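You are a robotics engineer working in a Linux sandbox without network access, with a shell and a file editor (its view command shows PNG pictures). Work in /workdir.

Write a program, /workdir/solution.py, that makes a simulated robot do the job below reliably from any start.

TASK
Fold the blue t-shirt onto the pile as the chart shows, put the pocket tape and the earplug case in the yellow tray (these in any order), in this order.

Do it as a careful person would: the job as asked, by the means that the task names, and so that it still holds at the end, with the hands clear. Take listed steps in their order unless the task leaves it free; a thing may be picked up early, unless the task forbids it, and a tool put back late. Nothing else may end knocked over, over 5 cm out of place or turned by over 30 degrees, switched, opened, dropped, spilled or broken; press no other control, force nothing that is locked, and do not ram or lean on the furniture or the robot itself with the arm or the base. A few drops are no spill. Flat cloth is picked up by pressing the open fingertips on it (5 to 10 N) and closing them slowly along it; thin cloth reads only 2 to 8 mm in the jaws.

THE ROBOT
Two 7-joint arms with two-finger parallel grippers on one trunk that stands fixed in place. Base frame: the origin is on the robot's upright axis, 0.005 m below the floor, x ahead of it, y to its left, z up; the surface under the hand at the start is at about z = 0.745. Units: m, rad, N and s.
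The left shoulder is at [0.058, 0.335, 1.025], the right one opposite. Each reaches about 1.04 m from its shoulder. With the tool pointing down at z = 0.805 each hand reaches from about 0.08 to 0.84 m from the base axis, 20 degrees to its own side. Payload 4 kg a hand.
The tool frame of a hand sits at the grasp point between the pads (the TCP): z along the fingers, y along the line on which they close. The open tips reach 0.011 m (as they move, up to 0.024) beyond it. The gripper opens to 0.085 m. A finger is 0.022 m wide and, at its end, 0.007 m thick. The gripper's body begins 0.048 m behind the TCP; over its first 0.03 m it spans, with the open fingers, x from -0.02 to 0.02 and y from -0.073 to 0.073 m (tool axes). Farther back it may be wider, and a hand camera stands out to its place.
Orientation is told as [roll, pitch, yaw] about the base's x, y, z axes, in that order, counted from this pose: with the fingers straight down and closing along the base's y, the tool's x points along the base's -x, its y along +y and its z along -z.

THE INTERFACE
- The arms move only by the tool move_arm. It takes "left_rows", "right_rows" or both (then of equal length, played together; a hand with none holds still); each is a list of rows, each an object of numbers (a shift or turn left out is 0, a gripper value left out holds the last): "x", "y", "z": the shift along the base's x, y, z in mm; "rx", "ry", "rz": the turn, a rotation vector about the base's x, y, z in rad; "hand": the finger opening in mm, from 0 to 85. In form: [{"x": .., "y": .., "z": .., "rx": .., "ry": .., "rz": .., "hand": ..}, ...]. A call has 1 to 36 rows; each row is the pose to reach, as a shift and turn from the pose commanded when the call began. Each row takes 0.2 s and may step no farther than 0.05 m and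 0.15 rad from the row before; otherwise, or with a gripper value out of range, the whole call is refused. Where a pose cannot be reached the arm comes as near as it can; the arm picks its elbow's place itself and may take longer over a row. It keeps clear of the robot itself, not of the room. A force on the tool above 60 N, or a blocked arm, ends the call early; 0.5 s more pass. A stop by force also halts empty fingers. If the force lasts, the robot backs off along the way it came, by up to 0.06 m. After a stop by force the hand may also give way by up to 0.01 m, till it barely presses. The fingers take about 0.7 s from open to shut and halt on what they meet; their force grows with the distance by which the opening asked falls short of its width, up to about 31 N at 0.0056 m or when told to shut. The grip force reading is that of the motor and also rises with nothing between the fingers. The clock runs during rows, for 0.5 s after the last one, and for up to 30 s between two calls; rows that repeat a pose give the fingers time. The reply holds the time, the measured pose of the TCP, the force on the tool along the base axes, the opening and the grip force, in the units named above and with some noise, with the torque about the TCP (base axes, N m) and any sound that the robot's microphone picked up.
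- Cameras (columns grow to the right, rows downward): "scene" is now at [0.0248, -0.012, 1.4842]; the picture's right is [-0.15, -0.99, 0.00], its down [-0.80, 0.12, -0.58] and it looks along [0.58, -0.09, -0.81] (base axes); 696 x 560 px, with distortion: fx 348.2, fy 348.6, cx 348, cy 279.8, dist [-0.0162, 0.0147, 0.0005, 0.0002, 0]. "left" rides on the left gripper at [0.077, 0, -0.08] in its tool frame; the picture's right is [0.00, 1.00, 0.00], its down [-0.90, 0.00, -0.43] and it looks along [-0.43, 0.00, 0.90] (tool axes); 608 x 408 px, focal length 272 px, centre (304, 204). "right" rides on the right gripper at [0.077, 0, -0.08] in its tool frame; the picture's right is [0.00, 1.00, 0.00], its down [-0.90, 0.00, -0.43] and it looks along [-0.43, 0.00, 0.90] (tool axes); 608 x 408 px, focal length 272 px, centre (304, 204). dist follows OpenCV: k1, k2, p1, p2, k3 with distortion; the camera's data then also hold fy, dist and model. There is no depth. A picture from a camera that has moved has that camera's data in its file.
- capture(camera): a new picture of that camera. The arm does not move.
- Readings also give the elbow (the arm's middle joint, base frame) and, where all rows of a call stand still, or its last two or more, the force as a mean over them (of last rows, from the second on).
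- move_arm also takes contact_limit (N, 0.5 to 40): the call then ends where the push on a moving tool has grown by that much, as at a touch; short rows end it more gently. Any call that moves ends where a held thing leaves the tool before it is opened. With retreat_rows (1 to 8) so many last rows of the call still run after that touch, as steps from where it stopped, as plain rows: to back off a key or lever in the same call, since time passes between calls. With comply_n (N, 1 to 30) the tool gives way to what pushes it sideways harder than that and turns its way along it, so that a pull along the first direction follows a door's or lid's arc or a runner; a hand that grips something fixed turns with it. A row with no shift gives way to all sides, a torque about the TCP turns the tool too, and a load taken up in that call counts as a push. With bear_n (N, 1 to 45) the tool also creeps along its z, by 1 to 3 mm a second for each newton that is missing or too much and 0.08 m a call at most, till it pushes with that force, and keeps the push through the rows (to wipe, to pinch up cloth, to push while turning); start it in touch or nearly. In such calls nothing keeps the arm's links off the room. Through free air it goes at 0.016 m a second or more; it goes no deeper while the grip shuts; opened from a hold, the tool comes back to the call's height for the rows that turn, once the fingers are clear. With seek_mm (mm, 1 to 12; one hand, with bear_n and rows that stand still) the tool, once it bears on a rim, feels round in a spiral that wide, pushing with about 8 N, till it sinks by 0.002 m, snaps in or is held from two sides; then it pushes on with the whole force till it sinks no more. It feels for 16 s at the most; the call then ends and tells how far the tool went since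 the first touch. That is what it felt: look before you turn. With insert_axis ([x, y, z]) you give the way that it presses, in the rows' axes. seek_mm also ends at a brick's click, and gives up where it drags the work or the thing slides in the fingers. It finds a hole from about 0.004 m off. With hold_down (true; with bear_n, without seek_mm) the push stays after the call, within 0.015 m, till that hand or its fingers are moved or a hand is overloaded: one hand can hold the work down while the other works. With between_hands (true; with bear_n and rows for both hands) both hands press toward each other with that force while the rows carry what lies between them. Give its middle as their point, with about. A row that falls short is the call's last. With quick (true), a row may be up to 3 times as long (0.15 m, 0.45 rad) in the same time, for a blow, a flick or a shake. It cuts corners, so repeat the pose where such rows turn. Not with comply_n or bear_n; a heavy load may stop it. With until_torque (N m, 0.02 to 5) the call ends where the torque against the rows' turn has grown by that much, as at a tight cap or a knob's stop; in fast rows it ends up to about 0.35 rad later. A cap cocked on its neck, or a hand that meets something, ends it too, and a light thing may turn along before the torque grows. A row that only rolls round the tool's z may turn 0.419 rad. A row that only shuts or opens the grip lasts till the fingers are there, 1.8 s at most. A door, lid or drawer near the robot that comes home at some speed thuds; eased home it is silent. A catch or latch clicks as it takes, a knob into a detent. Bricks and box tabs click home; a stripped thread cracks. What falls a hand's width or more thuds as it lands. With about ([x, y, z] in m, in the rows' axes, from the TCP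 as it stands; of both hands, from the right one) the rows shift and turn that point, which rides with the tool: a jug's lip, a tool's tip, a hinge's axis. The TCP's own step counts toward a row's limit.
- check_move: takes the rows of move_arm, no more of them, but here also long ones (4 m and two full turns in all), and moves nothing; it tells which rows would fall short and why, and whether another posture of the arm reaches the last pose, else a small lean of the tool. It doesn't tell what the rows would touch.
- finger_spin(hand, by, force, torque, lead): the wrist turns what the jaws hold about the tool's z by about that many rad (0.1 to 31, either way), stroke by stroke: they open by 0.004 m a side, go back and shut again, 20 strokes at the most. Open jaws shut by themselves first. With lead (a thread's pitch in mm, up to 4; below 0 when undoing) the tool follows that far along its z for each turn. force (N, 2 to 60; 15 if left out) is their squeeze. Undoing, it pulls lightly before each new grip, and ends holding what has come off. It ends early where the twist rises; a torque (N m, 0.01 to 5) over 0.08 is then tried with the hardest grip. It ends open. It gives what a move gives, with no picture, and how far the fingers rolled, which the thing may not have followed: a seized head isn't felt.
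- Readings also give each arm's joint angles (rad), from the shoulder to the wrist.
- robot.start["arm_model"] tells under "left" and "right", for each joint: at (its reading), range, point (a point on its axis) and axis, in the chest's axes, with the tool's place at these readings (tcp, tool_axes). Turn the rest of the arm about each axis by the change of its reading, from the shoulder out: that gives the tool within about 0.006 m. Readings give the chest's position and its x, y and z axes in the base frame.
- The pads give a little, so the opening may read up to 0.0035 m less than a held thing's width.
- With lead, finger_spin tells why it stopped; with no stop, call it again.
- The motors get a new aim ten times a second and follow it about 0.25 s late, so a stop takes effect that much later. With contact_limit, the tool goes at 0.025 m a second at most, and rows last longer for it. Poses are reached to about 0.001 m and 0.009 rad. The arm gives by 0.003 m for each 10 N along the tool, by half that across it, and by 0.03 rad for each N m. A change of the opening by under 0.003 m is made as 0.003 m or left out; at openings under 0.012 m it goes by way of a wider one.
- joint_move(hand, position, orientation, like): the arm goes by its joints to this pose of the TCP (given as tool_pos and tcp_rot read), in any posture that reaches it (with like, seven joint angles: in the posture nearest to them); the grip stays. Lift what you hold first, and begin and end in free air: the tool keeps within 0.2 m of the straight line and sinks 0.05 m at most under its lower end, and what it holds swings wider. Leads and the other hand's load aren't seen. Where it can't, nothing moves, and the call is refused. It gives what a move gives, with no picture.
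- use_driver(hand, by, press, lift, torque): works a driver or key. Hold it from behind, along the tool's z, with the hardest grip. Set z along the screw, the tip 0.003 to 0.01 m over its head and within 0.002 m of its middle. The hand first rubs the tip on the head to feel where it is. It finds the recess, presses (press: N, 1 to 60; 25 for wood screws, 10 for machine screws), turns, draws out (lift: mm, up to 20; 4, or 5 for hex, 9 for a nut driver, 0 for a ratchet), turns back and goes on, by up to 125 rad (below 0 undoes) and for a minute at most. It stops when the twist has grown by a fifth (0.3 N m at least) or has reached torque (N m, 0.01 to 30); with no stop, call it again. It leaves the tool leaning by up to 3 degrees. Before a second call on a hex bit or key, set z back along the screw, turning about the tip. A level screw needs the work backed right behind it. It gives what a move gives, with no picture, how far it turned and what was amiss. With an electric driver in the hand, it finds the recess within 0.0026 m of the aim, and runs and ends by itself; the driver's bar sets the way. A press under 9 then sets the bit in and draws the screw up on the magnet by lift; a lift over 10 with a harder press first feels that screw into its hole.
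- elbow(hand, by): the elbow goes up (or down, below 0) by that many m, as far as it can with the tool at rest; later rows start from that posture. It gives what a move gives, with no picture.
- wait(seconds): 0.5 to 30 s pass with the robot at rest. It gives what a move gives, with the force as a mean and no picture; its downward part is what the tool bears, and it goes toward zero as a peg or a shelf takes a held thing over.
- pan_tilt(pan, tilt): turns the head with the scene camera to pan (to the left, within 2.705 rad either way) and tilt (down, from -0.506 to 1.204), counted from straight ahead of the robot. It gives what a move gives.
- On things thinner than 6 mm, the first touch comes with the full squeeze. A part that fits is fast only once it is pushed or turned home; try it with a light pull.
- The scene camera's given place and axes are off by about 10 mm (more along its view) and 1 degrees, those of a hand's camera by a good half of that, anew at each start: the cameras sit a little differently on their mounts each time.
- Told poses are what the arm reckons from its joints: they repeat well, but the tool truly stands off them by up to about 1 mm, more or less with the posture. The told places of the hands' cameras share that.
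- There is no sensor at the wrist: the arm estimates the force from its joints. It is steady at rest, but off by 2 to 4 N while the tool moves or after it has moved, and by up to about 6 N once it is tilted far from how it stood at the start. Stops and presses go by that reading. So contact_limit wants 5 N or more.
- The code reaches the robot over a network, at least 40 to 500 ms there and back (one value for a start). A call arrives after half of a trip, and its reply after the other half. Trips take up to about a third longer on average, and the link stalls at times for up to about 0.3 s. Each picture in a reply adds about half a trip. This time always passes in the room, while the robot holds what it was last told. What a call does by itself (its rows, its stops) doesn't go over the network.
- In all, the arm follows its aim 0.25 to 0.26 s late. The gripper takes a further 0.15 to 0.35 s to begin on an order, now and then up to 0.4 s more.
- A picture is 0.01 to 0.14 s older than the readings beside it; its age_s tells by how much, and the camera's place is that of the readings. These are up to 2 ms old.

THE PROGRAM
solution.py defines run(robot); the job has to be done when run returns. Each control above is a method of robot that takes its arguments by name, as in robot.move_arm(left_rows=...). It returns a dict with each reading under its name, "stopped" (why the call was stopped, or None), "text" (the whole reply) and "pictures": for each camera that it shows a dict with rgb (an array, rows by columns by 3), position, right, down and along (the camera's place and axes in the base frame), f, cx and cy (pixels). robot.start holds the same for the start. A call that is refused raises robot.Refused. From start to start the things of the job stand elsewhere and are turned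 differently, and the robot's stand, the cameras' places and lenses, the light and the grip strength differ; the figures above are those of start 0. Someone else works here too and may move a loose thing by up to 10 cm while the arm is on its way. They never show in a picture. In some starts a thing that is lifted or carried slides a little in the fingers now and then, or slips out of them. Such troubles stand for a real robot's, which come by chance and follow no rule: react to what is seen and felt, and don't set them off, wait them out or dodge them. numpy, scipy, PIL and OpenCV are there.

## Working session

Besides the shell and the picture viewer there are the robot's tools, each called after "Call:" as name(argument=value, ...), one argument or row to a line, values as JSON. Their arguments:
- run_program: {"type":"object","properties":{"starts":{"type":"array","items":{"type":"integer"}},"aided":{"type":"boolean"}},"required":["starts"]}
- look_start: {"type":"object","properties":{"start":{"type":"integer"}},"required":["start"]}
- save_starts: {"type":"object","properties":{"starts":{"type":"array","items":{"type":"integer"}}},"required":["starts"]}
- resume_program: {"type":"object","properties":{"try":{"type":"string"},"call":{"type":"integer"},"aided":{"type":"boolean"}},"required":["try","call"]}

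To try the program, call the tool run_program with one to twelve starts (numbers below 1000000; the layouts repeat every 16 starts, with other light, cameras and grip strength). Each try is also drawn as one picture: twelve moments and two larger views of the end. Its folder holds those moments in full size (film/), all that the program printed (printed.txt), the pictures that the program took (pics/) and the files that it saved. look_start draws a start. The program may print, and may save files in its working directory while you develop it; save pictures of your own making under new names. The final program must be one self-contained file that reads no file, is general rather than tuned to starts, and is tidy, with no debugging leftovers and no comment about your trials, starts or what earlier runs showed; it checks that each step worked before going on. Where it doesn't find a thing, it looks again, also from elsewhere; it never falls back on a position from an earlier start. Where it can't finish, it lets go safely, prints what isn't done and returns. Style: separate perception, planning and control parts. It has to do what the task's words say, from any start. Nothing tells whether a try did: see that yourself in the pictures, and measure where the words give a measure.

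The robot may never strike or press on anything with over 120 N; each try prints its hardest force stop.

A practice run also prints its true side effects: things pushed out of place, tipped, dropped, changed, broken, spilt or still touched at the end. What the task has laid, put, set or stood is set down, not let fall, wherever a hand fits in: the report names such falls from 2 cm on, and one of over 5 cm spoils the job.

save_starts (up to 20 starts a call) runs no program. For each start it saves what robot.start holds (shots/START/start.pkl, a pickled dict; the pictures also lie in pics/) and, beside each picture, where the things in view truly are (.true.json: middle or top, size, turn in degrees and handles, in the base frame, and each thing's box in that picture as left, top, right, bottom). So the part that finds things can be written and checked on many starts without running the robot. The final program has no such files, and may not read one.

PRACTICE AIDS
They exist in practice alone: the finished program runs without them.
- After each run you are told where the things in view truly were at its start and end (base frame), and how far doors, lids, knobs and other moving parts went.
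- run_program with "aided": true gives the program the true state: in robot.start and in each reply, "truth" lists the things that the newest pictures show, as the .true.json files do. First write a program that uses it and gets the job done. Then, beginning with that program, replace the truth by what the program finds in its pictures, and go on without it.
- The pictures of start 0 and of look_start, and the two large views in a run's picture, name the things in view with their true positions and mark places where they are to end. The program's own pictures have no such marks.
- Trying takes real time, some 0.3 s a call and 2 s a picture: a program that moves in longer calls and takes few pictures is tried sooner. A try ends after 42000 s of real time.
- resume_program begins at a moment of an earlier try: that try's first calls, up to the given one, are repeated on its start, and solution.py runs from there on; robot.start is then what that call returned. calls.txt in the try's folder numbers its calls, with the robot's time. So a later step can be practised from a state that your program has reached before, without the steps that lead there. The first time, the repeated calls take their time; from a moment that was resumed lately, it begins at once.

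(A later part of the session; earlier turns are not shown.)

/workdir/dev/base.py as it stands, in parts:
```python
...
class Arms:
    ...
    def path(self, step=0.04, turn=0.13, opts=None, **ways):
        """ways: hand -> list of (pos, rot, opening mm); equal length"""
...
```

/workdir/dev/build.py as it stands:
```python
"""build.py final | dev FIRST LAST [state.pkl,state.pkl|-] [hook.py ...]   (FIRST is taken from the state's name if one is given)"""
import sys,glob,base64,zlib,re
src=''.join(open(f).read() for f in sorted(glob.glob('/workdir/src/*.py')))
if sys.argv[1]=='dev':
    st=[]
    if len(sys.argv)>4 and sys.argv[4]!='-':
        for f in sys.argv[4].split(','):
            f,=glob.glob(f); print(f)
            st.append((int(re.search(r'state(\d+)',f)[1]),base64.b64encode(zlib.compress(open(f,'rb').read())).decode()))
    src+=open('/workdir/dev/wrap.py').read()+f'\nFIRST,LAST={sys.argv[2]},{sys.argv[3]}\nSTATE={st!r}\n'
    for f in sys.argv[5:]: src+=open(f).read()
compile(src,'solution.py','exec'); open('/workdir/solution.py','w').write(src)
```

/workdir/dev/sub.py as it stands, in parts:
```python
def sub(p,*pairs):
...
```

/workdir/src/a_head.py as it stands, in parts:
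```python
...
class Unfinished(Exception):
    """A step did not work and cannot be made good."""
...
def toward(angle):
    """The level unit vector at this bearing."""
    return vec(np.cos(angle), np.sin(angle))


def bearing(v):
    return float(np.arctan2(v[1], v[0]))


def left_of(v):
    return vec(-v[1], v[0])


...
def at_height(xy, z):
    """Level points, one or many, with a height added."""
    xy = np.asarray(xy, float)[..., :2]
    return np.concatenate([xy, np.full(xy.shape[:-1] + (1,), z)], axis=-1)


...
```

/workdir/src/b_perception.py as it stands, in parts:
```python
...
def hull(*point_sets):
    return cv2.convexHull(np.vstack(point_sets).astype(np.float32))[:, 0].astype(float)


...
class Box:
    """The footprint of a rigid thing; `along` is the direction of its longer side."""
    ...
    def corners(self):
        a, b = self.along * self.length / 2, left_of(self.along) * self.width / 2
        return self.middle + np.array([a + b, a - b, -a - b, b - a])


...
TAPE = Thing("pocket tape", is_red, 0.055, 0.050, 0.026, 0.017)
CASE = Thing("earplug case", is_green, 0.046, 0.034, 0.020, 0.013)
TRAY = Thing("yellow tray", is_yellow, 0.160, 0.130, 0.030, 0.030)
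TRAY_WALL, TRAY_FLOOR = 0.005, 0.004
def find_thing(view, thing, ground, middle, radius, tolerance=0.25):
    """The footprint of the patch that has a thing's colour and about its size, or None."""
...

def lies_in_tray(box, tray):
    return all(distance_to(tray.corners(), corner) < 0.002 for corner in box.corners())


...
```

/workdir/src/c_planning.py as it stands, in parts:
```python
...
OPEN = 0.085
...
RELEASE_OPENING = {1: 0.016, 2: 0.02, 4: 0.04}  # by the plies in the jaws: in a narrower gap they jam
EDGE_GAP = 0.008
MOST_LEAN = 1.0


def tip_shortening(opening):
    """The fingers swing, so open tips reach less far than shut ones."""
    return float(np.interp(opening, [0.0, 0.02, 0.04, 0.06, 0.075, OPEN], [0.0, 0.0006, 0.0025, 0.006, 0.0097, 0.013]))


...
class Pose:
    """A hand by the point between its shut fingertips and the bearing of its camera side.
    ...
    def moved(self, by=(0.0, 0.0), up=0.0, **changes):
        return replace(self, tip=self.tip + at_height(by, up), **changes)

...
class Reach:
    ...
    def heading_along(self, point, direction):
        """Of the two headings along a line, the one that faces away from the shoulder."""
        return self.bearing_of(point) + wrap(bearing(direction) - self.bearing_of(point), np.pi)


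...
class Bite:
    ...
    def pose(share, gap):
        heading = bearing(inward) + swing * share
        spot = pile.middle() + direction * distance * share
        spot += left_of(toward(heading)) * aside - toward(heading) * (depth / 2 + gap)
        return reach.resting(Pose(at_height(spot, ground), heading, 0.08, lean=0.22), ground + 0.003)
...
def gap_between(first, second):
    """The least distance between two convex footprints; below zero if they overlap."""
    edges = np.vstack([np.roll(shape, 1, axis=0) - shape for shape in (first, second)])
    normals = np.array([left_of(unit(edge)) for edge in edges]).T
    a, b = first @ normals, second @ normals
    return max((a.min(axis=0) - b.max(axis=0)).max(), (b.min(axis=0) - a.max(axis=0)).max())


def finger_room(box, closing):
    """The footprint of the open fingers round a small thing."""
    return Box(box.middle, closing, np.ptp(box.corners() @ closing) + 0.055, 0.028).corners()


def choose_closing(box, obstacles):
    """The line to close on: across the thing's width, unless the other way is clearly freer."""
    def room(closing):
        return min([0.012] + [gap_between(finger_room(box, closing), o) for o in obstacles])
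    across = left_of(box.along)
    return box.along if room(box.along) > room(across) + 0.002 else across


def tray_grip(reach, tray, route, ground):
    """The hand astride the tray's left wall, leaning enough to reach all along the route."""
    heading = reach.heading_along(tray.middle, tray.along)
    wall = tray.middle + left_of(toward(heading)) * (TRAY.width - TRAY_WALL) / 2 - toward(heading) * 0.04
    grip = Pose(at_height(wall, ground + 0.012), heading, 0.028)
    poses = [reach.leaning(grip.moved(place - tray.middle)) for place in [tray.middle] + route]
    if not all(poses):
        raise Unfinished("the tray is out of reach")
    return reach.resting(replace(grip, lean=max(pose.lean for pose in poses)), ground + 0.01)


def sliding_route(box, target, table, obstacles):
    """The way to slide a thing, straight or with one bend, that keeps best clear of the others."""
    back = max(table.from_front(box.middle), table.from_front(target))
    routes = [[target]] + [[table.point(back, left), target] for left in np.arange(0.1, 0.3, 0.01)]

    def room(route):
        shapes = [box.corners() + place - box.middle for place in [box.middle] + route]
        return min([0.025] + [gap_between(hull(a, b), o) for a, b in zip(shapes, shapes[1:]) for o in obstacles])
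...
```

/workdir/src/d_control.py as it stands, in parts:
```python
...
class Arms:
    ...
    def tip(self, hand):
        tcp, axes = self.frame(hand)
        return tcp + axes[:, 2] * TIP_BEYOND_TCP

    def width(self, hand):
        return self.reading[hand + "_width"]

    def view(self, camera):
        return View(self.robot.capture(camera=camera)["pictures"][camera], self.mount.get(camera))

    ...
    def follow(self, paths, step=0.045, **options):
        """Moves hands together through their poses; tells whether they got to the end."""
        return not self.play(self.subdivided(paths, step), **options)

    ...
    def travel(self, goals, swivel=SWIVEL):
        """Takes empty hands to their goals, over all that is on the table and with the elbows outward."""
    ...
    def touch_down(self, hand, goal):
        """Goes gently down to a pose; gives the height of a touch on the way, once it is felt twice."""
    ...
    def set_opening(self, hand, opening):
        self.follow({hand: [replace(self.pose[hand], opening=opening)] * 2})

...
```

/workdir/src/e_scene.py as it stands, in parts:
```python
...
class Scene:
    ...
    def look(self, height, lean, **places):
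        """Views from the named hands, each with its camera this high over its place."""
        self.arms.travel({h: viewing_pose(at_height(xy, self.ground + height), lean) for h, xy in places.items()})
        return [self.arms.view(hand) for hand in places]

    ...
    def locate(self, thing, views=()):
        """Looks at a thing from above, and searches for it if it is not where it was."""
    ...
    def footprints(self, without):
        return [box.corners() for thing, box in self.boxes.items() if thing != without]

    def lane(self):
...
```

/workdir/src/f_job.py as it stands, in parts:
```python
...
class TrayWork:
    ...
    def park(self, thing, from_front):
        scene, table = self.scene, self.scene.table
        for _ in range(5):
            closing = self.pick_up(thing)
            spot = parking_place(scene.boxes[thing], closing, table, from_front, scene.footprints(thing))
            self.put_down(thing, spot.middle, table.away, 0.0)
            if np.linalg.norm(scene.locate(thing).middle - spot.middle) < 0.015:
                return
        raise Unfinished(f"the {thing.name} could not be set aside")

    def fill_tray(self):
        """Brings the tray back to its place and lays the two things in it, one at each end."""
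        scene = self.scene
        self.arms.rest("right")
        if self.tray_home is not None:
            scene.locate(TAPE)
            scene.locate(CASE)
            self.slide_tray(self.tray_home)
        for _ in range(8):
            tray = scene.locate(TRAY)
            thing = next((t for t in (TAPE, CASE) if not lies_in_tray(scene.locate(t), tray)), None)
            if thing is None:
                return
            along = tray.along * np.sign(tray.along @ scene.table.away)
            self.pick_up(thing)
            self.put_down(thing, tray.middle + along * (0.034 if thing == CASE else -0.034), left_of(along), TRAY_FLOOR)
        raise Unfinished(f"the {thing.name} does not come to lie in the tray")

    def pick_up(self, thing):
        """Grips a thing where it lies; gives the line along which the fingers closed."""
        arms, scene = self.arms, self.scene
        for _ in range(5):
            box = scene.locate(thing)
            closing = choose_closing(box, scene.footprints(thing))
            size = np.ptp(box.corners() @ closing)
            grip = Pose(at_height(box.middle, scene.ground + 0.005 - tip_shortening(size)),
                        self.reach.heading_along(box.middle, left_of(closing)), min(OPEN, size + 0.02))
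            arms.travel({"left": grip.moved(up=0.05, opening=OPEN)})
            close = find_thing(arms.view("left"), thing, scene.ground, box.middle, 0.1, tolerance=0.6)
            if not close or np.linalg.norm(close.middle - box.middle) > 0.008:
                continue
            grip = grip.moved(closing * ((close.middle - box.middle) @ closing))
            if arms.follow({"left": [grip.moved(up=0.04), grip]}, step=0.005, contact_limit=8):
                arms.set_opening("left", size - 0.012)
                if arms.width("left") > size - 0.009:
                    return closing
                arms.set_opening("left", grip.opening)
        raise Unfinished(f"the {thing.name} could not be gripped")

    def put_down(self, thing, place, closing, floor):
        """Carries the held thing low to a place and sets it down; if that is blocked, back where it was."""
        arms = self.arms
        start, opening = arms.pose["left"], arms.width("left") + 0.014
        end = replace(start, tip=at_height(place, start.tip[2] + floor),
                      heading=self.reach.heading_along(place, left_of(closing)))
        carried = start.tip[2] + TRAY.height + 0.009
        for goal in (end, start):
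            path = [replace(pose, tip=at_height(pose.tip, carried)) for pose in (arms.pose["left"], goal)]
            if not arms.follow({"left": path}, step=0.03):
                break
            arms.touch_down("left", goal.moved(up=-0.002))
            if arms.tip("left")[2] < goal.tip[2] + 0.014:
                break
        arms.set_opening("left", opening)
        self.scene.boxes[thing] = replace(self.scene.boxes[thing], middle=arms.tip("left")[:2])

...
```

View /tmp/a.png

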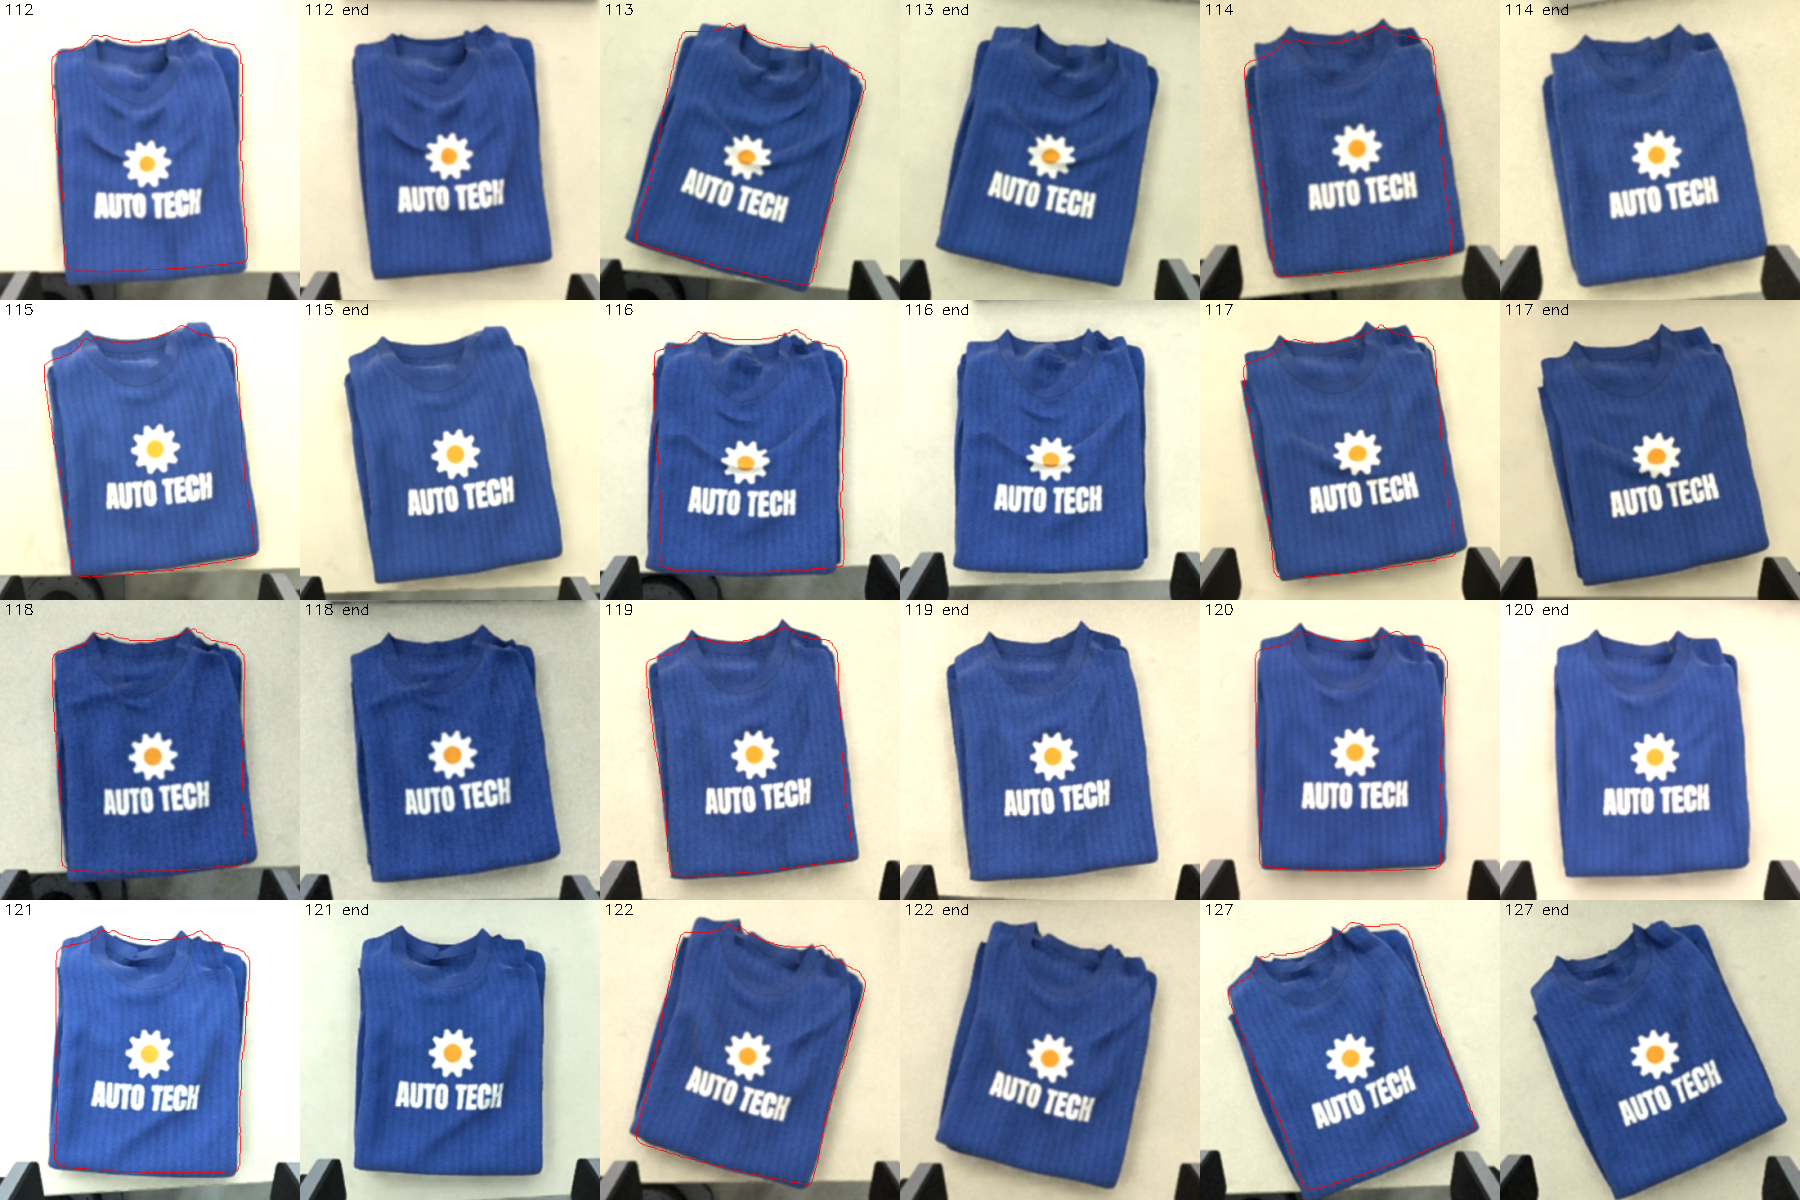

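```bash
cd /workdir && cat dev/wrap.py dev/sub.py; for f in h_var h_v h_x h_hang h_scan h_film; do echo "#### $f"; cat dev/$f.py; done; cat dev/collar.py; ls runs | sed 's/_start.*//' | uniq -c | tr '\n' ' '; grep -l -i "spread" old/*.py dev/*.py | head
```

```text
# ---------------- development wrapper ----------------
import pickle, time, traceback, base64, zlib, os
np.set_printoptions(precision=3, suppress=True, linewidth=200)
class Spy:
    def __init__(s, robot):
        s._r=robot; s.start=robot.start; s.Refused=robot.Refused; s.n=0; s.t0=time.time(); s.truth={}; s.log=open('log.txt','w'); s.k=0; s.tag=''
    def say(s,*a): print(*a,file=s.log,flush=True)
    def __getattr__(s,name):
        def f(**kw):
            try: r=getattr(s._r,name)(**kw)
            except Exception as e: s.say('REFUSED',name,e); raise
            s.n+=1
            for t in r.get('truth',[]):
                if 'centre' in t: s.truth[t['name']+(str(t['foot_top_z'][0]>s.ground+0.01) if t['name'].startswith('folded') else '')]=t
            if name=='capture':
                s.say(f'{s.n} capture',kw['camera'])
                p=r['pictures'][kw['camera']]
                cv2.imwrite(f"v{s.n:03d}_{s.tag}_{kw['camera']}.jpg",p['rgb'][...,::-1],[1,97])
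                pickle.dump({k:v for k,v in p.items() if k!='rgb'},open(f"v{s.n:03d}.pkl",'wb'))
            else:
                odd=[l for l in r['text'].split('\n') if not l.startswith(('left_','right_','time','chest','head','left joints','right joints','truth'))]
                s.say(f"{s.n} {name} t={r['time']} real={time.time()-s.t0:.0f}",{k:(len(v) if k.endswith('rows') else v) for k,v in kw.items() if k not in('position','orientation','like')},*odd)
                for h in HANDS:
                    if h+'_rows' in kw or kw.get('hand')==h: s.say('     ',h[0],r[h+'_tool_pos'],'F',r[h+'_force'],'w',r[h+'_width'],'g',r[h+'_grip_force'],'q',np.round(r[h+'_joint angles'],1))
            return r
        return f
class Job:
    def __init__(s,robot):
        s.arms=Arms(robot); s.scene=Scene(s.arms); s.tray=TrayWork(s.arms,s.scene); s.work=ShirtWork(s.arms,s.scene)
    def end(s): s.arms.rest(*HANDS)
    def steps(s):
        w=s.work
        return [s.scene.survey,s.tray.make_room,w.fold_near_side,w.fold_far_side,w.fold_hem_up,w.draw_pile_near,w.turn_onto_pile,w.push_pile_back,s.tray.fill_tray,s.end]
    def __getstate__(s): return {k:v for k,v in s.__dict__.items() if k!='steps'}
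def describe(job,spy):
    sc=job.scene
    for k in ('shirt','pile'):
        g=getattr(sc,k,None)
        if g is not None: spy.say(f'  seen {k}: middle',g.middle(),f'dir {np.degrees(bearing(g.up)):.1f} L {g.length:.3f} W {g.width:.3f} neckoff {g.neck()-g.sides.mean():.3f}')
    spy.say('  ground',sc.ground,sc.pile_top,sc.table)
    for k,t in spy.truth.items(): spy.say('  true',k,{a:b for a,b in t.items() if a not in('name','box')})
def film(job,spy,cams=('left','right','scene')):
    for c in cams: spy.capture(camera=c)
def run(robot):
    spy=Spy(robot); spy.ground=0.74
    if STATE:
        rd=spy.wait(seconds=0.5)
        first,job=min(((i,pickle.loads(zlib.decompress(base64.b64decode(s)))) for i,s in STATE),key=lambda x:sum(np.linalg.norm(x[1].arms.reach[h].tool_frame(x[1].arms.pose[h])[0]-rd[h+'_tool_pos']) for h in HANDS))
        job.arms.robot=spy; job.arms.reading=rd; spy.ground=job.scene.ground
    else: job=Job(spy); first=FIRST
    hook(job,spy)
    steps=job.steps()
    for i,step in list(enumerate(steps))[first:LAST]:
        spy.tag=f's{i}'; spy.say('=== STEP',i,step.__name__)
        try: step(); after(job,spy,i)
        except Exception as e:
            spy.say(traceback.format_exc()); print('FAILED in',step.__name__,repr(e)); film(job,spy); describe(job,spy); break
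        spy.ground=job.scene.ground; describe(job,spy)
        job.arms.robot=None; rd=job.arms.reading; job.arms.reading=None
        pickle.dump(job,open(f'state{i+1}_call{spy.n}.pkl','wb')); job.arms.robot=spy; job.arms.reading=rd
    print('real',round(time.time()-spy.t0))
def after(job,spy,i): pass
def hook(job,spy): pass
import sys,types
if __name__ not in sys.modules or getattr(sys.modules[__name__],'Job',None) is not Job:
    pass
_m=types.ModuleType('sol'); sys.modules['sol']=_m
for _k,_v in list(globals().items()):
    if isinstance(_v,(type,types.FunctionType)) and _v.__module__==__name__: _v.__module__='sol'; setattr(_m,_k,_v)
def sub(p,*pairs):
    p='/workdir/src/'+p; s=open(p).read()
    for a,b in pairs:
        if isinstance(a,tuple):
            i=s.index(a[0]); j=s.index(a[1],i) if a[1] else len(s); s=s[:i]+b+s[j:]
        else:
            assert s.count(a)==1,(a,s.count(a)); s=s.replace(a,b)
    open(p,'w').write(s)
#### h_var
def variant(job,spy,k):
    global HEM_SETBACK,SHOULDERS
    HEM_SETBACK,d=[(0.080,0.116),(0.088,0.124)][k%2]
    SHOULDERS=replace(SHOULDERS,depths=(d,))
    spy.say('VARIANT',HEM_SETBACK,d)
#### h_v
STOPS=[13,15,16,17]
def vary(paths,g,shifts):
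    out={}
    for h,p in paths.items():
        tail=[p[13].moved(shifts[h]),p[14].moved(shifts[h]),p[15],p[16]]
        q=p[:14]+tail
        q=[x.moved(g.right*np.interp(i,[8,13,15,16,17],[0,0.025,0.025,0.012,0])) for i,x in enumerate(q)]
        if h=='left':
            print([round(x.lean,2) for x in q])
            q=[replace(x,lean=max(x.lean,np.interp(i,[4,8,15,16,17],[0,0.8,0.8,0.6,0]))) for i,x in enumerate(q)]
        out[h]=q
    return out
#### h_x
def variant(job,spy,k):
    STROKE_HEIGHT[4]=(0.03,0.024,0.036)[k%3]; which=(k//3)%2; spy.say('VARIANT',STROKE_HEIGHT[4],HANDS[which])
    fills=Bite.fills; n={}
    def f(self,w):
        n[spy.tag]=n.get(spy.tag,0)+1
        if n[spy.tag]==1+which: return False
        return fills(self,w)
    Bite.fills=f
#### h_hang
def variant(job,spy,k):
    move=Arms.move
    def m(self,paths,step=0.045,**o):
        if spy.tag=='s6' and step==0.035 and len(paths.get('left',()))==13:
            move(self,{h:p[:3] for h,p in paths.items()},step)
            pile=job.scene.pile
            loc=lambda p:np.round(np.column_stack([(np.array(p)[:,:2]-pile.middle())@np.column_stack([pile.up,pile.right]),np.array(p)[:,2]-job.scene.pile_top])*1e3).astype(int).tolist()
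            spy.tag='f6hang'
            spy.say('HANDS',loc([self.tip(h) for h in HANDS]))
            for c in ('scene','left','left','left','wait','left','right','scene'):
                if c=='wait': spy.wait(seconds=1.5); continue
                r=spy.capture(camera=c); t=spy.truth['blue t-shirt']
                spy.say('HANG',r.get('time'),loc([t['centre']]),loc(t['corners']),loc([t['neck']]))
            spy.tag='s6'
            return move(self,{h:p[3:] for h,p in paths.items()},step)
        return move(self,paths,step,**o)
    Arms.move=m
#### h_scan
def scan(job,spy,hand,mid,z):
    tag=spy.tag; spy.k+=1; spy.tag=f'h{spy.k}'
    for d in ((0,0),(0.07,0.02),(-0.01,0.075),(-0.03,-0.05)):
        job.arms.travel({hand:viewing_pose(at_height(mid+d+vec(-0.03,0),z+0.34),lean=0.4)}); job.arms.view(hand)
    spy.tag=tag; spy.say('SCAN',spy.k,mid,z)
def after(job,spy,i):
    if i==6: scan(job,spy,'right',job.scene.pile.middle(),job.scene.pile_top)
#### h_film
def hook(job,spy):
    def shot(name,cams=('left','right')):
        tag=spy.tag; spy.tag='f'+tag[1:]+name; film(job,spy,cams); spy.tag=tag
        t=spy.truth.get('blue t-shirt')
        if t and name=='land': spy.say('LAND',tag,t['own_corners'],t['neck'])
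    scoop,release=ShirtWork.scoop,ShirtWork.release
    def s(self,*a):
        r=scoop(self,*a); shot('scoop'); return r
    def rel(self,*a):
        if spy.tag in('s4','s6'): shot('land')
        return release(self,*a)
    ShirtWork.scoop,ShirtWork.release=s,rel
    variant(job,spy,int(round(spy.start['left_tool_pos'][0]*1e4+spy.start['right_tool_pos'][1]*1e4)))
def variant(job,spy,k): pass
"""collar.py RUN starts: close-up of the collar end on the pile; lines at 150 and 175 mm from the pile's middle"""
exec(open('/workdir/dev/lib.py').read())
ims=[]; num=lambda f:int(f.split('/v')[-1][:3])
for st in sys.argv[2:]:
    run=f'{sys.argv[1]}_start{st}'; d='/workdir/runs/'+run; j=state(run,7); p=state(run,6).scene.pile
    v=view(run,num(sorted(glob.glob(d+'/v*_h1_right.jpg'))[1]),j)
    al,ac=np.meshgrid(0.21-np.arange(0,0.2,0.0009),np.arange(-0.17,0.17,0.0009),indexing='ij')
    im=v.colours(at_height(p.middle()+p.point(al[...,None],ac[...,None]),j.scene.pile_top+0.015))[0]
    im=np.clip((im-15)*170/np.median(im[150:,100:280,2]),0,255).astype(np.uint8).copy()
    for a in (0.15,0.175): y=int((0.21-a)/0.0009); cv2.line(im,(0,y),(25,y),(255,0,0)); cv2.line(im,(350,y),(378,y),(255,0,0))
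    cv2.putText(im,st,(3,15),0,0.5,(255,0,0)); ims.append(im)
save(ims,4)
      1 002       1 003       4 004       4 005       2 007       4 008       1 009       3 010       3 011       1 012       1 013       1 014       1 015       1 016       1 017       6 018       1 019       1 020       1 021      12 022      12 023      12 024      12 025      12 026      12 027      12 028      12 029      12 030       1 031       1 032       1 033       1 034       1 035       1 036       1 037       1 038       1 039       1 040       1 041      12 042      12 043       1 044       1 045       1 046       1 047       1 048       1 049       1 050      12 051       1 052       1 053       1 054      12 055      12 056      12 057      12 058 old/solution_030.py
old/solution_042.py
old/solution_056.py
old/solution_057.py
```

```bash
cd /workdir && diff -rq src old/src_v11; cat > /tmp/e.py <<'E'
import sys; sys.path.insert(0,'/workdir/dev')
from sub import sub
sub('b_perception.py' if __import__('os').path.exists('/workdir/src/b_perception.py') else [f for f in __import__('os').listdir('/workdir/src') if f.startswith('b_')][0],
('''def lies_in_tray(box, tray):
''','''def walls_of(tray):
    """The footprints of the tray's four walls."""
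    inside = replace(tray, length=tray.length - 2 * TRAY_WALL, width=tray.width - 2 * TRAY_WALL)
    return [hull(tray.corners()[[k - 1, k]], inside.corners()[[k - 1, k]]) for k in range(4)]


def lies_in_tray(box, tray):
'''))
import os
name=lambda c:[f for f in os.listdir('/workdir/src') if f.startswith(c)][0]
sub(name('c_'),
(('def choose_closing','def tray_grip'),'''def choose_closing(box, obstacles):
    """The line to close on and the size to expect: the thing's width, unless another line is clearly freer."""
    best = None
    for skew in (0.0, 0.45, -0.45):
        for line, size in ((left_of(box.along), box.width), (box.along, box.length)):
            closing = toward(bearing(line) + skew)
            room = min([0.0 if skew else 0.012] + [gap_between(finger_room(box, closing), o) for o in obstacles])
            if best is None or room > best[0] + 0.002:
                best = room, closing, size
    return best[1:]


def next_for_tray(tray, boxes):
    """The thing to lay in the tray next and its place there, or None; one that is in the way goes first."""
    def freer_end(thing, other):
        ends = [Box(tray.middle + tray.along * shift, tray.along, thing.length, tray.width) for shift in (-0.034, 0.034)]
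        rooms = [gap_between(end.corners(), boxes[other].corners()) for end in ends]
        return ends[np.argmax(rooms)].middle, max(rooms)
    for thing, other in ((TAPE, CASE), (CASE, TAPE)):
        if not lies_in_tray(boxes[thing], tray):
            place, room = freer_end(thing, other)
            return (thing, place) if room > 0.002 else (other, freer_end(other, thing)[0])
    return None


'''))
sub(name('e_'),
('''        return [box.corners() for thing, box in self.boxes.items() if thing != without]
''','''        """What stands in a thing's way: the other small things and the tray's walls."""
        shapes = (walls_of(box) if t == TRAY else [box.corners()] for t, box in self.boxes.items() if t != without)
        return list(chain(*shapes))
'''))
sub('f_job.py',
(('''            thing = next((t for t in (TAPE, CASE)''','''        raise Unfinished(f"the {thing.name} does not come'''),
'''            move = next_for_tray(tray, {t: scene.locate(t) for t in (TAPE, CASE)})
            if move is None:
                return
            thing, place = move
            self.pick_up(thing)
            self.put_down(thing, place, left_of(tray.along), TRAY_FLOOR)
'''),
(('''            closing = choose_closing(''','''        raise Unfinished(f"the {thing.name} could not be gripped")'''),
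'''            closing, size = choose_closing(box, scene.footprints(thing))
            grip = Pose(at_height(box.middle, scene.ground + GRIP_HEIGHT - tip_shortening(size)),
                        self.reach.heading_along(box.middle, left_of(closing)),
                        min(OPEN, np.ptp(box.corners() @ closing) + play))
            arms.travel({"left": grip.moved(up=0.05, opening=OPEN)})
            close = find_thing(arms.view("left"), thing, scene.ground, box.middle, 0.1, tolerance=0.6)
            if not close or np.linalg.norm(close.middle - box.middle) > tolerance:
                continue
            grip = grip.moved(closing * ((close.middle - box.middle) @ closing))
            if not arms.follow({"left": [grip.moved(up=0.04), grip]}, step=0.005, contact_limit=8):
                # A finger stands on the tray's rim; a thing that leans on it can be taken above it.
                arms.follow({"left": [arms.pose["left"].moved(up=0.006)]})
            arms.set_opening("left", max(0.0, size - 0.014))
            if arms.width("left") > size - 0.011:
                return closing
            arms.set_opening("left", grip.opening)
'''),
('''        for _ in range(5):
            box = scene.locate(thing)
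''','''        for play, tolerance in ((0.02, 0.008), (0.02, 0.008), (0.012, 0.012), (0.02, 0.025), (0.008, 0.025)):
            box = scene.locate(thing)
'''),
('''            arms.touch_down("left", goal.moved(up=-0.002))
''','''            arms.touch_down("left", goal.moved(up=min(0.0, self.scene.ground + GRIP_HEIGHT - start.tip[2]) - 0.002))
'''))
sub(name('c_'),('''EDGE_GAP = 0.008
''','''EDGE_GAP = 0.008
GRIP_HEIGHT = 0.005  # of the fingertips over the table, round a small thing
'''))
E
python3 /tmp/e.py; ls src; diff -r src old/src_v11 | head -120; ls runs/055_start*/state* | head -20; grep -n "move_arm\|capture" runs/058_start116/calls.txt | sed -n 195,212p
```

```text
a_head.py
b_perception.py
c_planning.py
d_control.py
e_scene.py
f_job.py
diff -r src/b_perception.py old/src_v11/b_perception.py
296,301d295
< def walls_of(tray):
<     """The footprints of the tray's four walls."""
<     inside = replace(tray, length=tray.length - 2 * TRAY_WALL, width=tray.width - 2 * TRAY_WALL)
<     return [hull(tray.corners()[[k - 1, k]], inside.corners()[[k - 1, k]]) for k in range(4)]
< 
< 
diff -r src/c_planning.py old/src_v11/c_planning.py
13d12
< GRIP_HEIGHT = 0.005  # of the fingertips over the table, round a small thing
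377,398c376,380
<     """The line to close on and the size to expect: the thing's width, unless another line is clearly freer."""
<     best = None
<     for skew in (0.0, 0.45, -0.45):
<         for line, size in ((left_of(box.along), box.width), (box.along, box.length)):
<             closing = toward(bearing(line) + skew)
<             room = min([0.0 if skew else 0.012] + [gap_between(finger_room(box, closing), o) for o in obstacles])
<             if best is None or room > best[0] + 0.002:
<                 best = room, closing, size
<     return best[1:]
< 
< 
< def next_for_tray(tray, boxes):
<     """The thing to lay in the tray next and its place there, or None; one that is in the way goes first."""
<     def freer_end(thing, other):
<         ends = [Box(tray.middle + tray.along * shift, tray.along, thing.length, tray.width) for shift in (-0.034, 0.034)]
<         rooms = [gap_between(end.corners(), boxes[other].corners()) for end in ends]
<         return ends[np.argmax(rooms)].middle, max(rooms)
<     for thing, other in ((TAPE, CASE), (CASE, TAPE)):
<         if not lies_in_tray(boxes[thing], tray):
<             place, room = freer_end(thing, other)
<             return (thing, place) if room > 0.002 else (other, freer_end(other, thing)[0])
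<     return None
---
>     """The line to close on: across the thing's width, unless the other way is clearly freer."""
>     def room(closing):
>         return min([0.012] + [gap_between(finger_room(box, closing), o) for o in obstacles])
>     across = left_of(box.along)
>     return box.along if room(box.along) > room(across) + 0.002 else across
diff -r src/e_scene.py old/src_v11/e_scene.py
131,133c131
<         """What stands in a thing's way: the other small things and the tray's walls."""
<         shapes = (walls_of(box) if t == TRAY else [box.corners()] for t, box in self.boxes.items() if t != without)
<         return list(chain(*shapes))
---
>         return [box.corners() for thing, box in self.boxes.items() if thing != without]
diff -r src/f_job.py old/src_v11/f_job.py
41,42c41,42
<             move = next_for_tray(tray, {t: scene.locate(t) for t in (TAPE, CASE)})
<             if move is None:
---
>             thing = next((t for t in (TAPE, CASE) if not lies_in_tray(scene.locate(t), tray)), None)
>             if thing is None:
44c44
<             thing, place = move
---
>             along = tray.along * np.sign(tray.along @ scene.table.away)
46c46
<             self.put_down(thing, place, left_of(tray.along), TRAY_FLOOR)
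---
>             self.put_down(thing, tray.middle + along * (0.034 if thing == CASE else -0.034), left_of(along), TRAY_FLOOR)
52c52
<         for play, tolerance in ((0.02, 0.008), (0.02, 0.008), (0.012, 0.012), (0.02, 0.025), (0.008, 0.025)):
---
>         for _ in range(5):
54,57c54,57
<             closing, size = choose_closing(box, scene.footprints(thing))
<             grip = Pose(at_height(box.middle, scene.ground + GRIP_HEIGHT - tip_shortening(size)),
<                         self.reach.heading_along(box.middle, left_of(closing)),
<                         min(OPEN, np.ptp(box.corners() @ closing) + play))
---
>             closing = choose_closing(box, scene.footprints(thing))
>             size = np.ptp(box.corners() @ closing)
>             grip = Pose(at_height(box.middle, scene.ground + 0.005 - tip_shortening(size)),
>                         self.reach.heading_along(box.middle, left_of(closing)), min(OPEN, size + 0.02))
60c60
<             if not close or np.linalg.norm(close.middle - box.middle) > tolerance:
---
>             if not close or np.linalg.norm(close.middle - box.middle) > 0.008:
63,69c63,67
<             if not arms.follow({"left": [grip.moved(up=0.04), grip]}, step=0.005, contact_limit=8):
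<                 # A finger stands on the tray's rim; a thing that leans on it can be taken above it.
<                 arms.follow({"left": [arms.pose["left"].moved(up=0.006)]})
<             arms.set_opening("left", max(0.0, size - 0.014))
<             if arms.width("left") > size - 0.011:
<                 return closing
<             arms.set_opening("left", grip.opening)
---
>             if arms.follow({"left": [grip.moved(up=0.04), grip]}, step=0.005, contact_limit=8):
>                 arms.set_opening("left", size - 0.012)
>                 if arms.width("left") > size - 0.009:
>                     return closing
>                 arms.set_opening("left", grip.opening)
83c81
<             arms.touch_down("left", goal.moved(up=min(0.0, self.scene.ground + GRIP_HEIGHT - start.tip[2]) - 0.002))
---
>             arms.touch_down("left", goal.moved(up=-0.002))
runs/055_start69/state1_call31.pkl
runs/055_start69/state2_call65.pkl
runs/055_start69/state3_call86.pkl
runs/055_start69/state4_call119.pkl
runs/055_start69/state5_call154.pkl
runs/055_start69/state6_call166.pkl
runs/055_start69/state7_call205.pkl
runs/055_start75/state1_call31.pkl
runs/055_start75/state2_call65.pkl
runs/055_start75/state3_call86.pkl
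runs/055_start75/state4_call117.pkl
runs/055_start75/state5_call151.pkl
runs/055_start75/state6_call163.pkl
runs/055_start75/state7_call223.pkl
runs/055_start76/state1_call30.pkl
runs/055_start76/state2_call72.pkl
runs/055_start76/state3_call92.pkl
runs/055_start76/state4_call123.pkl
runs/055_start76/state5_call157.pkl
runs/055_start76/state6_call169.pkl
202:202 444.3 s capture
203:203 447.2 s move_arm
204:204 448.4 s move_arm
205:205 450.5 s move_arm
206:206 451.6 s move_arm
207:207 457.1 s move_arm
208:208 458.1 s move_arm
209:209 460.8 s move_arm
210:210 460.9 s capture
211:211 462.1 s move_arm
212:212 462.3 s capture
213:213 465.0 s move_arm
214:214 465.2 s capture
215:215 466.4 s move_arm
216:216 466.6 s capture
217:217 470.2 s move_arm
218:218 471.4 s move_arm
219:219 471.6 s capture
```

```bash
cd /workdir && cat > dev/h_wall.py <<'E'
def hook(job,spy):
    rng=np.random.default_rng(int(abs(spy.start['left_tool_pos'][0]*1e4+spy.start['right_tool_pos'][1]*1e5)))
    def where(t):
        tr=spy.truth.get(t.name); tray=job.scene.boxes[TRAY]; al=tray.along*np.sign(tray.along[0])
        c=np.array(tr['centre']); return np.round(np.array([*(c[:2]-tray.middle)@np.column_stack([al,left_of(al)]),c[2]-job.scene.ground])*1e3).astype(int).tolist()
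    def trials():
        arms,scene,w=job.arms,job.scene,job.tray
        w.fill_tray()
        for k in range(7):
            thing=(CASE,TAPE)[k%3==2]
            tray=scene.locate(TRAY); al=tray.along*np.sign(tray.along[0])
            d=rng.uniform(-0.012,0.012)
            if thing==CASE: off=[(0.078+d,rng.uniform(0,0.06)),(rng.uniform(0.03,0.075),0.063+d)][rng.integers(2)]
            else: off=(rng.uniform(-0.04,0.0),0.063+d)
            if (scene.boxes[CASE].middle-tray.middle)@al<0: off=(-off[0],off[1])
            spy.tag=f't{k}'
            try: w.pick_up(thing)
            except Unfinished as e: print(k,'setup',e); continue
            p=arms.pose['left']; z=scene.ground+0.003+TRAY.height+0.009
            q=replace(p,tip=at_height(tray.middle+al*off[0]+left_of(al)*off[1],z),heading=bearing(al)+rng.uniform(0,0.9))
            arms.follow({'left':[replace(p,tip=at_height(p.tip,z)),q]},step=0.03); arms.set_opening('left',arms.width('left')+0.014)
            scene.boxes[thing]=replace(scene.boxes[thing],middle=arms.tip('left')[:2])
            spy.tag=f'drop{k}'; scene.look(0.25,0.2,left=tray.middle); a=where(thing); n=spy.n; spy.tag=f't{k}'
            try: w.fill_tray(); r='ok'
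            except Unfinished as e: r=repr(e)
            spy.tag=f'done{k}'; scene.look(0.25,0.2,left=tray.middle)
            print(k,thing.name,a,'->',where(thing),r,'calls',spy.n-n,'tray moved',round(np.linalg.norm(scene.boxes[TRAY].middle-tray.middle)*1e3))
    job.steps=lambda:[job.scene.survey,trials]
E
python3 dev/build.py dev 0 2 - dev/h_wall.py
```

```text
(no output)
```

Call:
run_program(
  starts=[116,112,3,6],
  aided=true,
)

```text
start 116: the program ran to its end; ended at 931 s after 729 calls; force stops 0; side effects: earplug case was let fall 3 cm into its place; picture: runs/059_start116/film.png
truly, at the start (base frame, m): blue t-shirt middle [0.759, -0.153, 0.741], its own corners (two of the hem, then the upper outer ends) [[1.018, -0.513, 0.741], [0.521, -0.527, 0.741], [0.392, 0.019, 0.741], [1.116, 0.04, 0.74]], the middle of its top edge [0.75, 0.16, 0.741], 100% lying open; pocket tape middle [0.455, 0.119, 0.752], turned -89.0 degrees; yellow tray top [0.552, 0.266, 0.743], turned -88.0 degrees; earplug case middle [0.497, 0.417, 0.749], turned -22.0 degrees; yellow tray middle [0.552, 0.266, 0.754], turned -88.0 degrees
truly, at the end (base frame, m): blue t-shirt middle [0.759, -0.153, 0.741], its own corners (two of the hem, then the upper outer ends) [[1.018, -0.513, 0.741], [0.521, -0.527, 0.741], [0.392, 0.019, 0.741], [1.116, 0.04, 0.74]], the middle of its top edge [0.75, 0.16, 0.741], 100% lying open; pocket tape middle [0.586, 0.267, 0.768], turned -178.0 degrees; yellow tray top [0.552, 0.265, 0.743], turned -88.0 degrees; earplug case middle [0.555, 0.308, 0.76], turned 21.0 degrees; yellow tray middle [0.552, 0.265, 0.754], turned -88.0 degrees; folded t-shirt middle [0.583, -0.704, 0.768], turned -89.0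 degrees; folded t-shirt middle [0.601, -0.712, 0.748], turned -91.0 degrees
0 earplug case [-19, 100, 23] -> [-36, 0, 27] ok calls 76 tray moved 0
1 earplug case [-62, 89, 23] -> [-36, 0, 27] ok calls 75 tray moved 0
2 pocket tape [30, 102, 25] -> [33, 0, 29] ok calls 65 tray moved 0
3 earplug case [-34, -10, 14] -> [-34, -8, 14] ok calls 19 tray moved 2
4 earplug case [-42, 26, 21] -> [-42, 25, 21] ok calls 25 tray moved 0
5 pocket tape [12, 178, 25] -> [32, 0, 29] ok calls 91 tray moved 0
6 earplug case [2, 42, 21] -> [3, 42, 21] ok calls 25 tray moved 0
real 707

start 112: the program ran to its end; ended at 686 s after 505 calls; force stops 0; side effects: ww tray was pushed out of place; picture: runs/059_start112/film.png
truly, at the start (base frame, m): blue t-shirt middle [0.732, -0.195, 0.751], its own corners (two of the hem, then the upper outer ends) [[0.981, -0.563, 0.75], [0.484, -0.563, 0.75], [0.37, -0.013, 0.75], [1.094, -0.013, 0.75]], the middle of its top edge [0.732, 0.118, 0.75], 100% lying open; pocket tape middle [0.387, 0.184, 0.762], turned -173.0 degrees; yellow tray top [0.537, 0.229, 0.753], turned -90.0 degrees; earplug case middle [0.394, 0.355, 0.759], turned 70.0 degrees; yellow tray middle [0.537, 0.229, 0.764], turned -90.0 degrees
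truly, at the end (base frame, m): blue t-shirt middle [0.732, -0.195, 0.751], its own corners (two of the hem, then the upper outer ends) [[0.981, -0.563, 0.75], [0.484, -0.563, 0.75], [0.37, -0.013, 0.75], [1.094, -0.013, 0.75]], the middle of its top edge [0.732, 0.118, 0.75], 100% lying open; pocket tape middle [0.517, 0.303, 0.778], turned -64.0 degrees; yellow tray top [0.49, 0.266, 0.753], turned -81.0 degrees; earplug case middle [0.429, 0.295, 0.776], turned -105.0 degrees; yellow tray middle [0.49, 0.266, 0.764], turned -81.0 degrees; folded t-shirt middle [0.569, -0.753, 0.778], turned -86.0 degrees; folded t-shirt middle [0.585, -0.756, 0.758], turned -89.0 degrees
0 earplug case [-62, 34, 28] -> [-62, 34, 28] ok calls 9 tray moved 0
1 earplug case [-52, 43, 28] -> [-52, 42, 28] ok calls 17 tray moved 1
2 pocket tape [5, 37, 30] -> [5, 36, 30] ok calls 25 tray moved 1
3 earplug case [-67, 18, 28] -> [-59, 22, 28] ok calls 25 tray moved 7
4 earplug case [-73, 63, 28] -> [-61, 40, 28] ok calls 25 tray moved 23
5 pocket tape [23, 56, 30] -> [28, 32, 30] ok calls 25 tray moved 20
6 earplug case [-85, 33, 28] -> [-60, 38, 28] ok calls 25 tray moved 23
real 523

start 3: the program ran to its end; ended at 540 s after 452 calls; force stops 0; side effects: none; picture: runs/059_start3/film.png
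truly, at the start (base frame, m): blue t-shirt middle [0.739, -0.256, 0.742], its own corners (two of the hem, then the upper outer ends) [[0.998, -0.617, 0.741], [0.5, -0.63, 0.741], [0.373, -0.084, 0.741], [1.096, -0.065, 0.741]], the middle of its top edge [0.731, 0.057, 0.741], 100% lying open; pocket tape middle [0.382, 0.166, 0.753], turned -97.0 degrees; yellow tray top [0.533, 0.163, 0.744], turned -88.0 degrees; earplug case middle [0.39, 0.321, 0.75], turned 120.0 degrees; yellow tray middle [0.533, 0.163, 0.755], turned -88.0 degrees
truly, at the end (base frame, m): blue t-shirt middle [0.739, -0.256, 0.742], its own corners (two of the hem, then the upper outer ends) [[0.998, -0.617, 0.741], [0.5, -0.63, 0.741], [0.373, -0.084, 0.741], [1.096, -0.065, 0.741]], the middle of its top edge [0.731, 0.057, 0.741], 100% lying open; pocket tape middle [0.556, 0.16, 0.757], turned -180.0 degrees; yellow tray top [0.534, 0.16, 0.744], turned -89.0 degrees; earplug case middle [0.495, 0.16, 0.754], turned -1.0 degrees; yellow tray middle [0.534, 0.16, 0.755], turned -89.0 degrees
0 earplug case [-105, 24, 17] -> [-35, 0, 21] ok calls 50 tray moved 0
1 earplug case [-24, 93, 10] -> [-34, 0, 14] ok calls 28 tray moved 0
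2 pocket tape [9, 63, 43] -> [31, -6, 17] ok calls 41 tray moved 1
3 earplug case [-28, 147, 10] -> [-33, 1, 14] ok calls 27 tray moved 0
4 earplug case [-60, 87, 17] -> [-34, 0, 21] ok calls 50 tray moved 0
5 pocket tape [31, 86, 26] -> [23, 0, 17] ok calls 41 tray moved 2
6 earplug case [-62, 30, 28] -> [-38, 1, 14] ok calls 37 tray moved 0
real 445

start 6: the program ran to its end; ended at 720 s after 578 calls; force stops 0; side effects: none; picture: runs/059_start6/film.png
truly, at the start (base frame, m): blue t-shirt middle [0.732, -0.153, 0.734], its own corners (two of the hem, then the upper outer ends) [[0.989, -0.514, 0.734], [0.492, -0.526, 0.734], [0.366, 0.021, 0.733], [1.09, 0.038, 0.733]], the middle of its top edge [0.725, 0.16, 0.733], 100% lying open; pocket tape middle [0.396, 0.403, 0.745], turned 95.0 degrees; yellow tray top [0.527, 0.267, 0.736], turned -89.0 degrees; earplug case middle [0.382, 0.235, 0.742], turned -47.0 degrees; yellow tray middle [0.527, 0.267, 0.747], turned -89.0 degrees
truly, at the end (base frame, m): blue t-shirt middle [0.732, -0.153, 0.734], its own corners (two of the hem, then the upper outer ends) [[0.989, -0.514, 0.734], [0.492, -0.526, 0.734], [0.366, 0.021, 0.733], [1.09, 0.038, 0.733]], the middle of its top edge [0.725, 0.16, 0.733], 100% lying open; pocket tape middle [0.584, 0.254, 0.761], turned -91.0 degrees; yellow tray top [0.531, 0.264, 0.736], turned -88.0 degrees; earplug case middle [0.496, 0.264, 0.746], turned -88.0 degrees; yellow tray middle [0.531, 0.264, 0.747], turned -88.0 degrees; folded t-shirt middle [0.573, -0.737, 0.761], turned -88.0 degrees; folded t-shirt middle [0.591, -0.744, 0.741], turned -91.0 degrees
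0 earplug case [-60, 38, 28] -> [-31, 0, 14] ok calls 37 tray moved 1
1 earplug case [-66, 94, 23] -> [-36, 1, 27] ok calls 76 tray moved 0
2 pocket tape [16, 98, 25] -> [35, -1, 29] ok calls 91 tray moved 2
3 earplug case [-43, 4, 14] -> [-43, 4, 14] ok calls 17 tray moved 0
4 earplug case [-25, 35, 21] -> [-26, 37, 21] ok calls 25 tray moved 2
5 pocket tape [54, -13, 29] -> [54, -12, 29] ok calls 25 tray moved 1
6 earplug case [-121, 37, 10] -> [-35, 1, 14] ok calls 42 tray moved 1
real 562
```

```bash
cd /workdir && cat > /tmp/m.py <<'E'
import sys,glob,cv2,numpy as np
rows=[]
for d in sorted(glob.glob(f'/workdir/runs/{sys.argv[1]}_*')):
    for tag in ('drop','done'):
        r=[]
        for k in range(7):
            f=glob.glob(f'{d}/v*_{tag}{k}_left.jpg')
            im=cv2.imread(f[0])[20:280,170:430].copy() if f else np.zeros((260,260,3),np.uint8)
            im=cv2.resize(im,(220,220)); cv2.putText(im,f"{d.split('start')[-1]} {tag}{k}",(3,14),0,0.5,(255,0,0)); r.append(im)
        rows.append(np.hstack(r))
cv2.imwrite('/tmp/a.png',np.vstack(rows))
E
python3 /tmp/m.py 059; grep -n " w 0.0[34]" runs/059_start112/log.txt | grep -v " g 0\.\| g -0" | cut -c1-110 | head -50
```

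```text
90:      l [0.3927, 0.1848, 0.7746] F [-2.4, -0.5, 4.9] w 0.0499 g 39.6 q [-0.3  0.9 -1.1  2.1  1.1  0.9 -1.6]
92:      l [0.575, 0.23, 0.8117] F [-1.1, -1.0, -1.8] w 0.0499 g 39.5 q [-0.4  1.1 -1.1  1.5  1.   1.2 -0.9]
94:      l [0.5749, 0.2308, 0.7787] F [-0.8, 0.2, 0.9] w 0.0499 g 39.4 q [-0.4  1.1 -1.1  1.5  1.1  1.1 -1. ]
96:      l [0.5753, 0.23, 0.7785] F [-0.2, 0.6, 4.3] w 0.0499 g 40.2 q [-0.4  1.1 -1.1  1.5  1.1  1.2 -1. ]
119:      l [0.3936, 0.3581, 0.7755] F [-0.8, -1.3, 1.1] w 0.0341 g 39.3 q [-0.7  0.7 -0.8  2.2  1.   0.6 -2.1
121:      l [0.5059, 0.2309, 0.8142] F [-0.7, -0.1, 0.1] w 0.0341 g 40.2 q [-0.4  1.  -1.1  1.8  1.   1.1 -1.1
123:      l [0.5061, 0.2301, 0.7795] F [-0.7, -1.0, 2.0] w 0.0341 g 40.0 q [-0.4  1.  -1.1  1.8  1.1  1.  -1.1
125:      l [0.5073, 0.2298, 0.7795] F [-0.8, -0.4, 6.1] w 0.0341 g 39.9 q [-0.4  1.  -1.1  1.8  1.1  1.  -1.1
151:      l [0.5097, 0.2309, 0.776] F [-1.1, -1.3, 0.6] w 0.0341 g 39.8 q [-0.4  1.  -1.1  1.8  1.1  1.  -1.1]
153:      l [0.4669, 0.2659, 0.8142] F [-0.3, -0.7, -0.1] w 0.0341 g 39.4 q [-0.5  0.9 -1.1  1.9  1.   1.  -1.
205:      l [0.4821, 0.2651, 0.8041] F [-1.0, 0.8, -0.7] w 0.0341 g 40.2 q [-0.5  0.9 -1.1  1.9  1.   1.  -1. 
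207:      l [0.4728, 0.273, 0.8152] F [-1.1, -0.2, -1.2] w 0.0341 g 39.8 q [-0.5  0.9 -1.1  1.9  1.   1.  -1.1
253:      l [0.5754, 0.2313, 0.7736] F [-0.9, -1.7, 2.0] w 0.0499 g 39.7 q [-0.3  1.1 -1.   1.5  1.   1.1 -0.9
255:      l [0.5474, 0.2853, 0.8135] F [-0.7, -1.0, -1.6] w 0.0499 g 39.7 q [-0.5  1.  -1.   1.6  0.9  1.1 -1.
635:      l [0.5185, 0.2824, 0.8131] F [-0.3, 1.2, 1.4] w 0.048 g 35.5 q [-0.6  1.1 -1.3  1.8  1.2  1.3  0.6]
637:      l [0.54, 0.3034, 0.8138] F [-0.5, -1.6, -1.8] w 0.048 g 35.0 q [-0.5  0.9 -1.   1.7  0.9  1.  -1.1]
```

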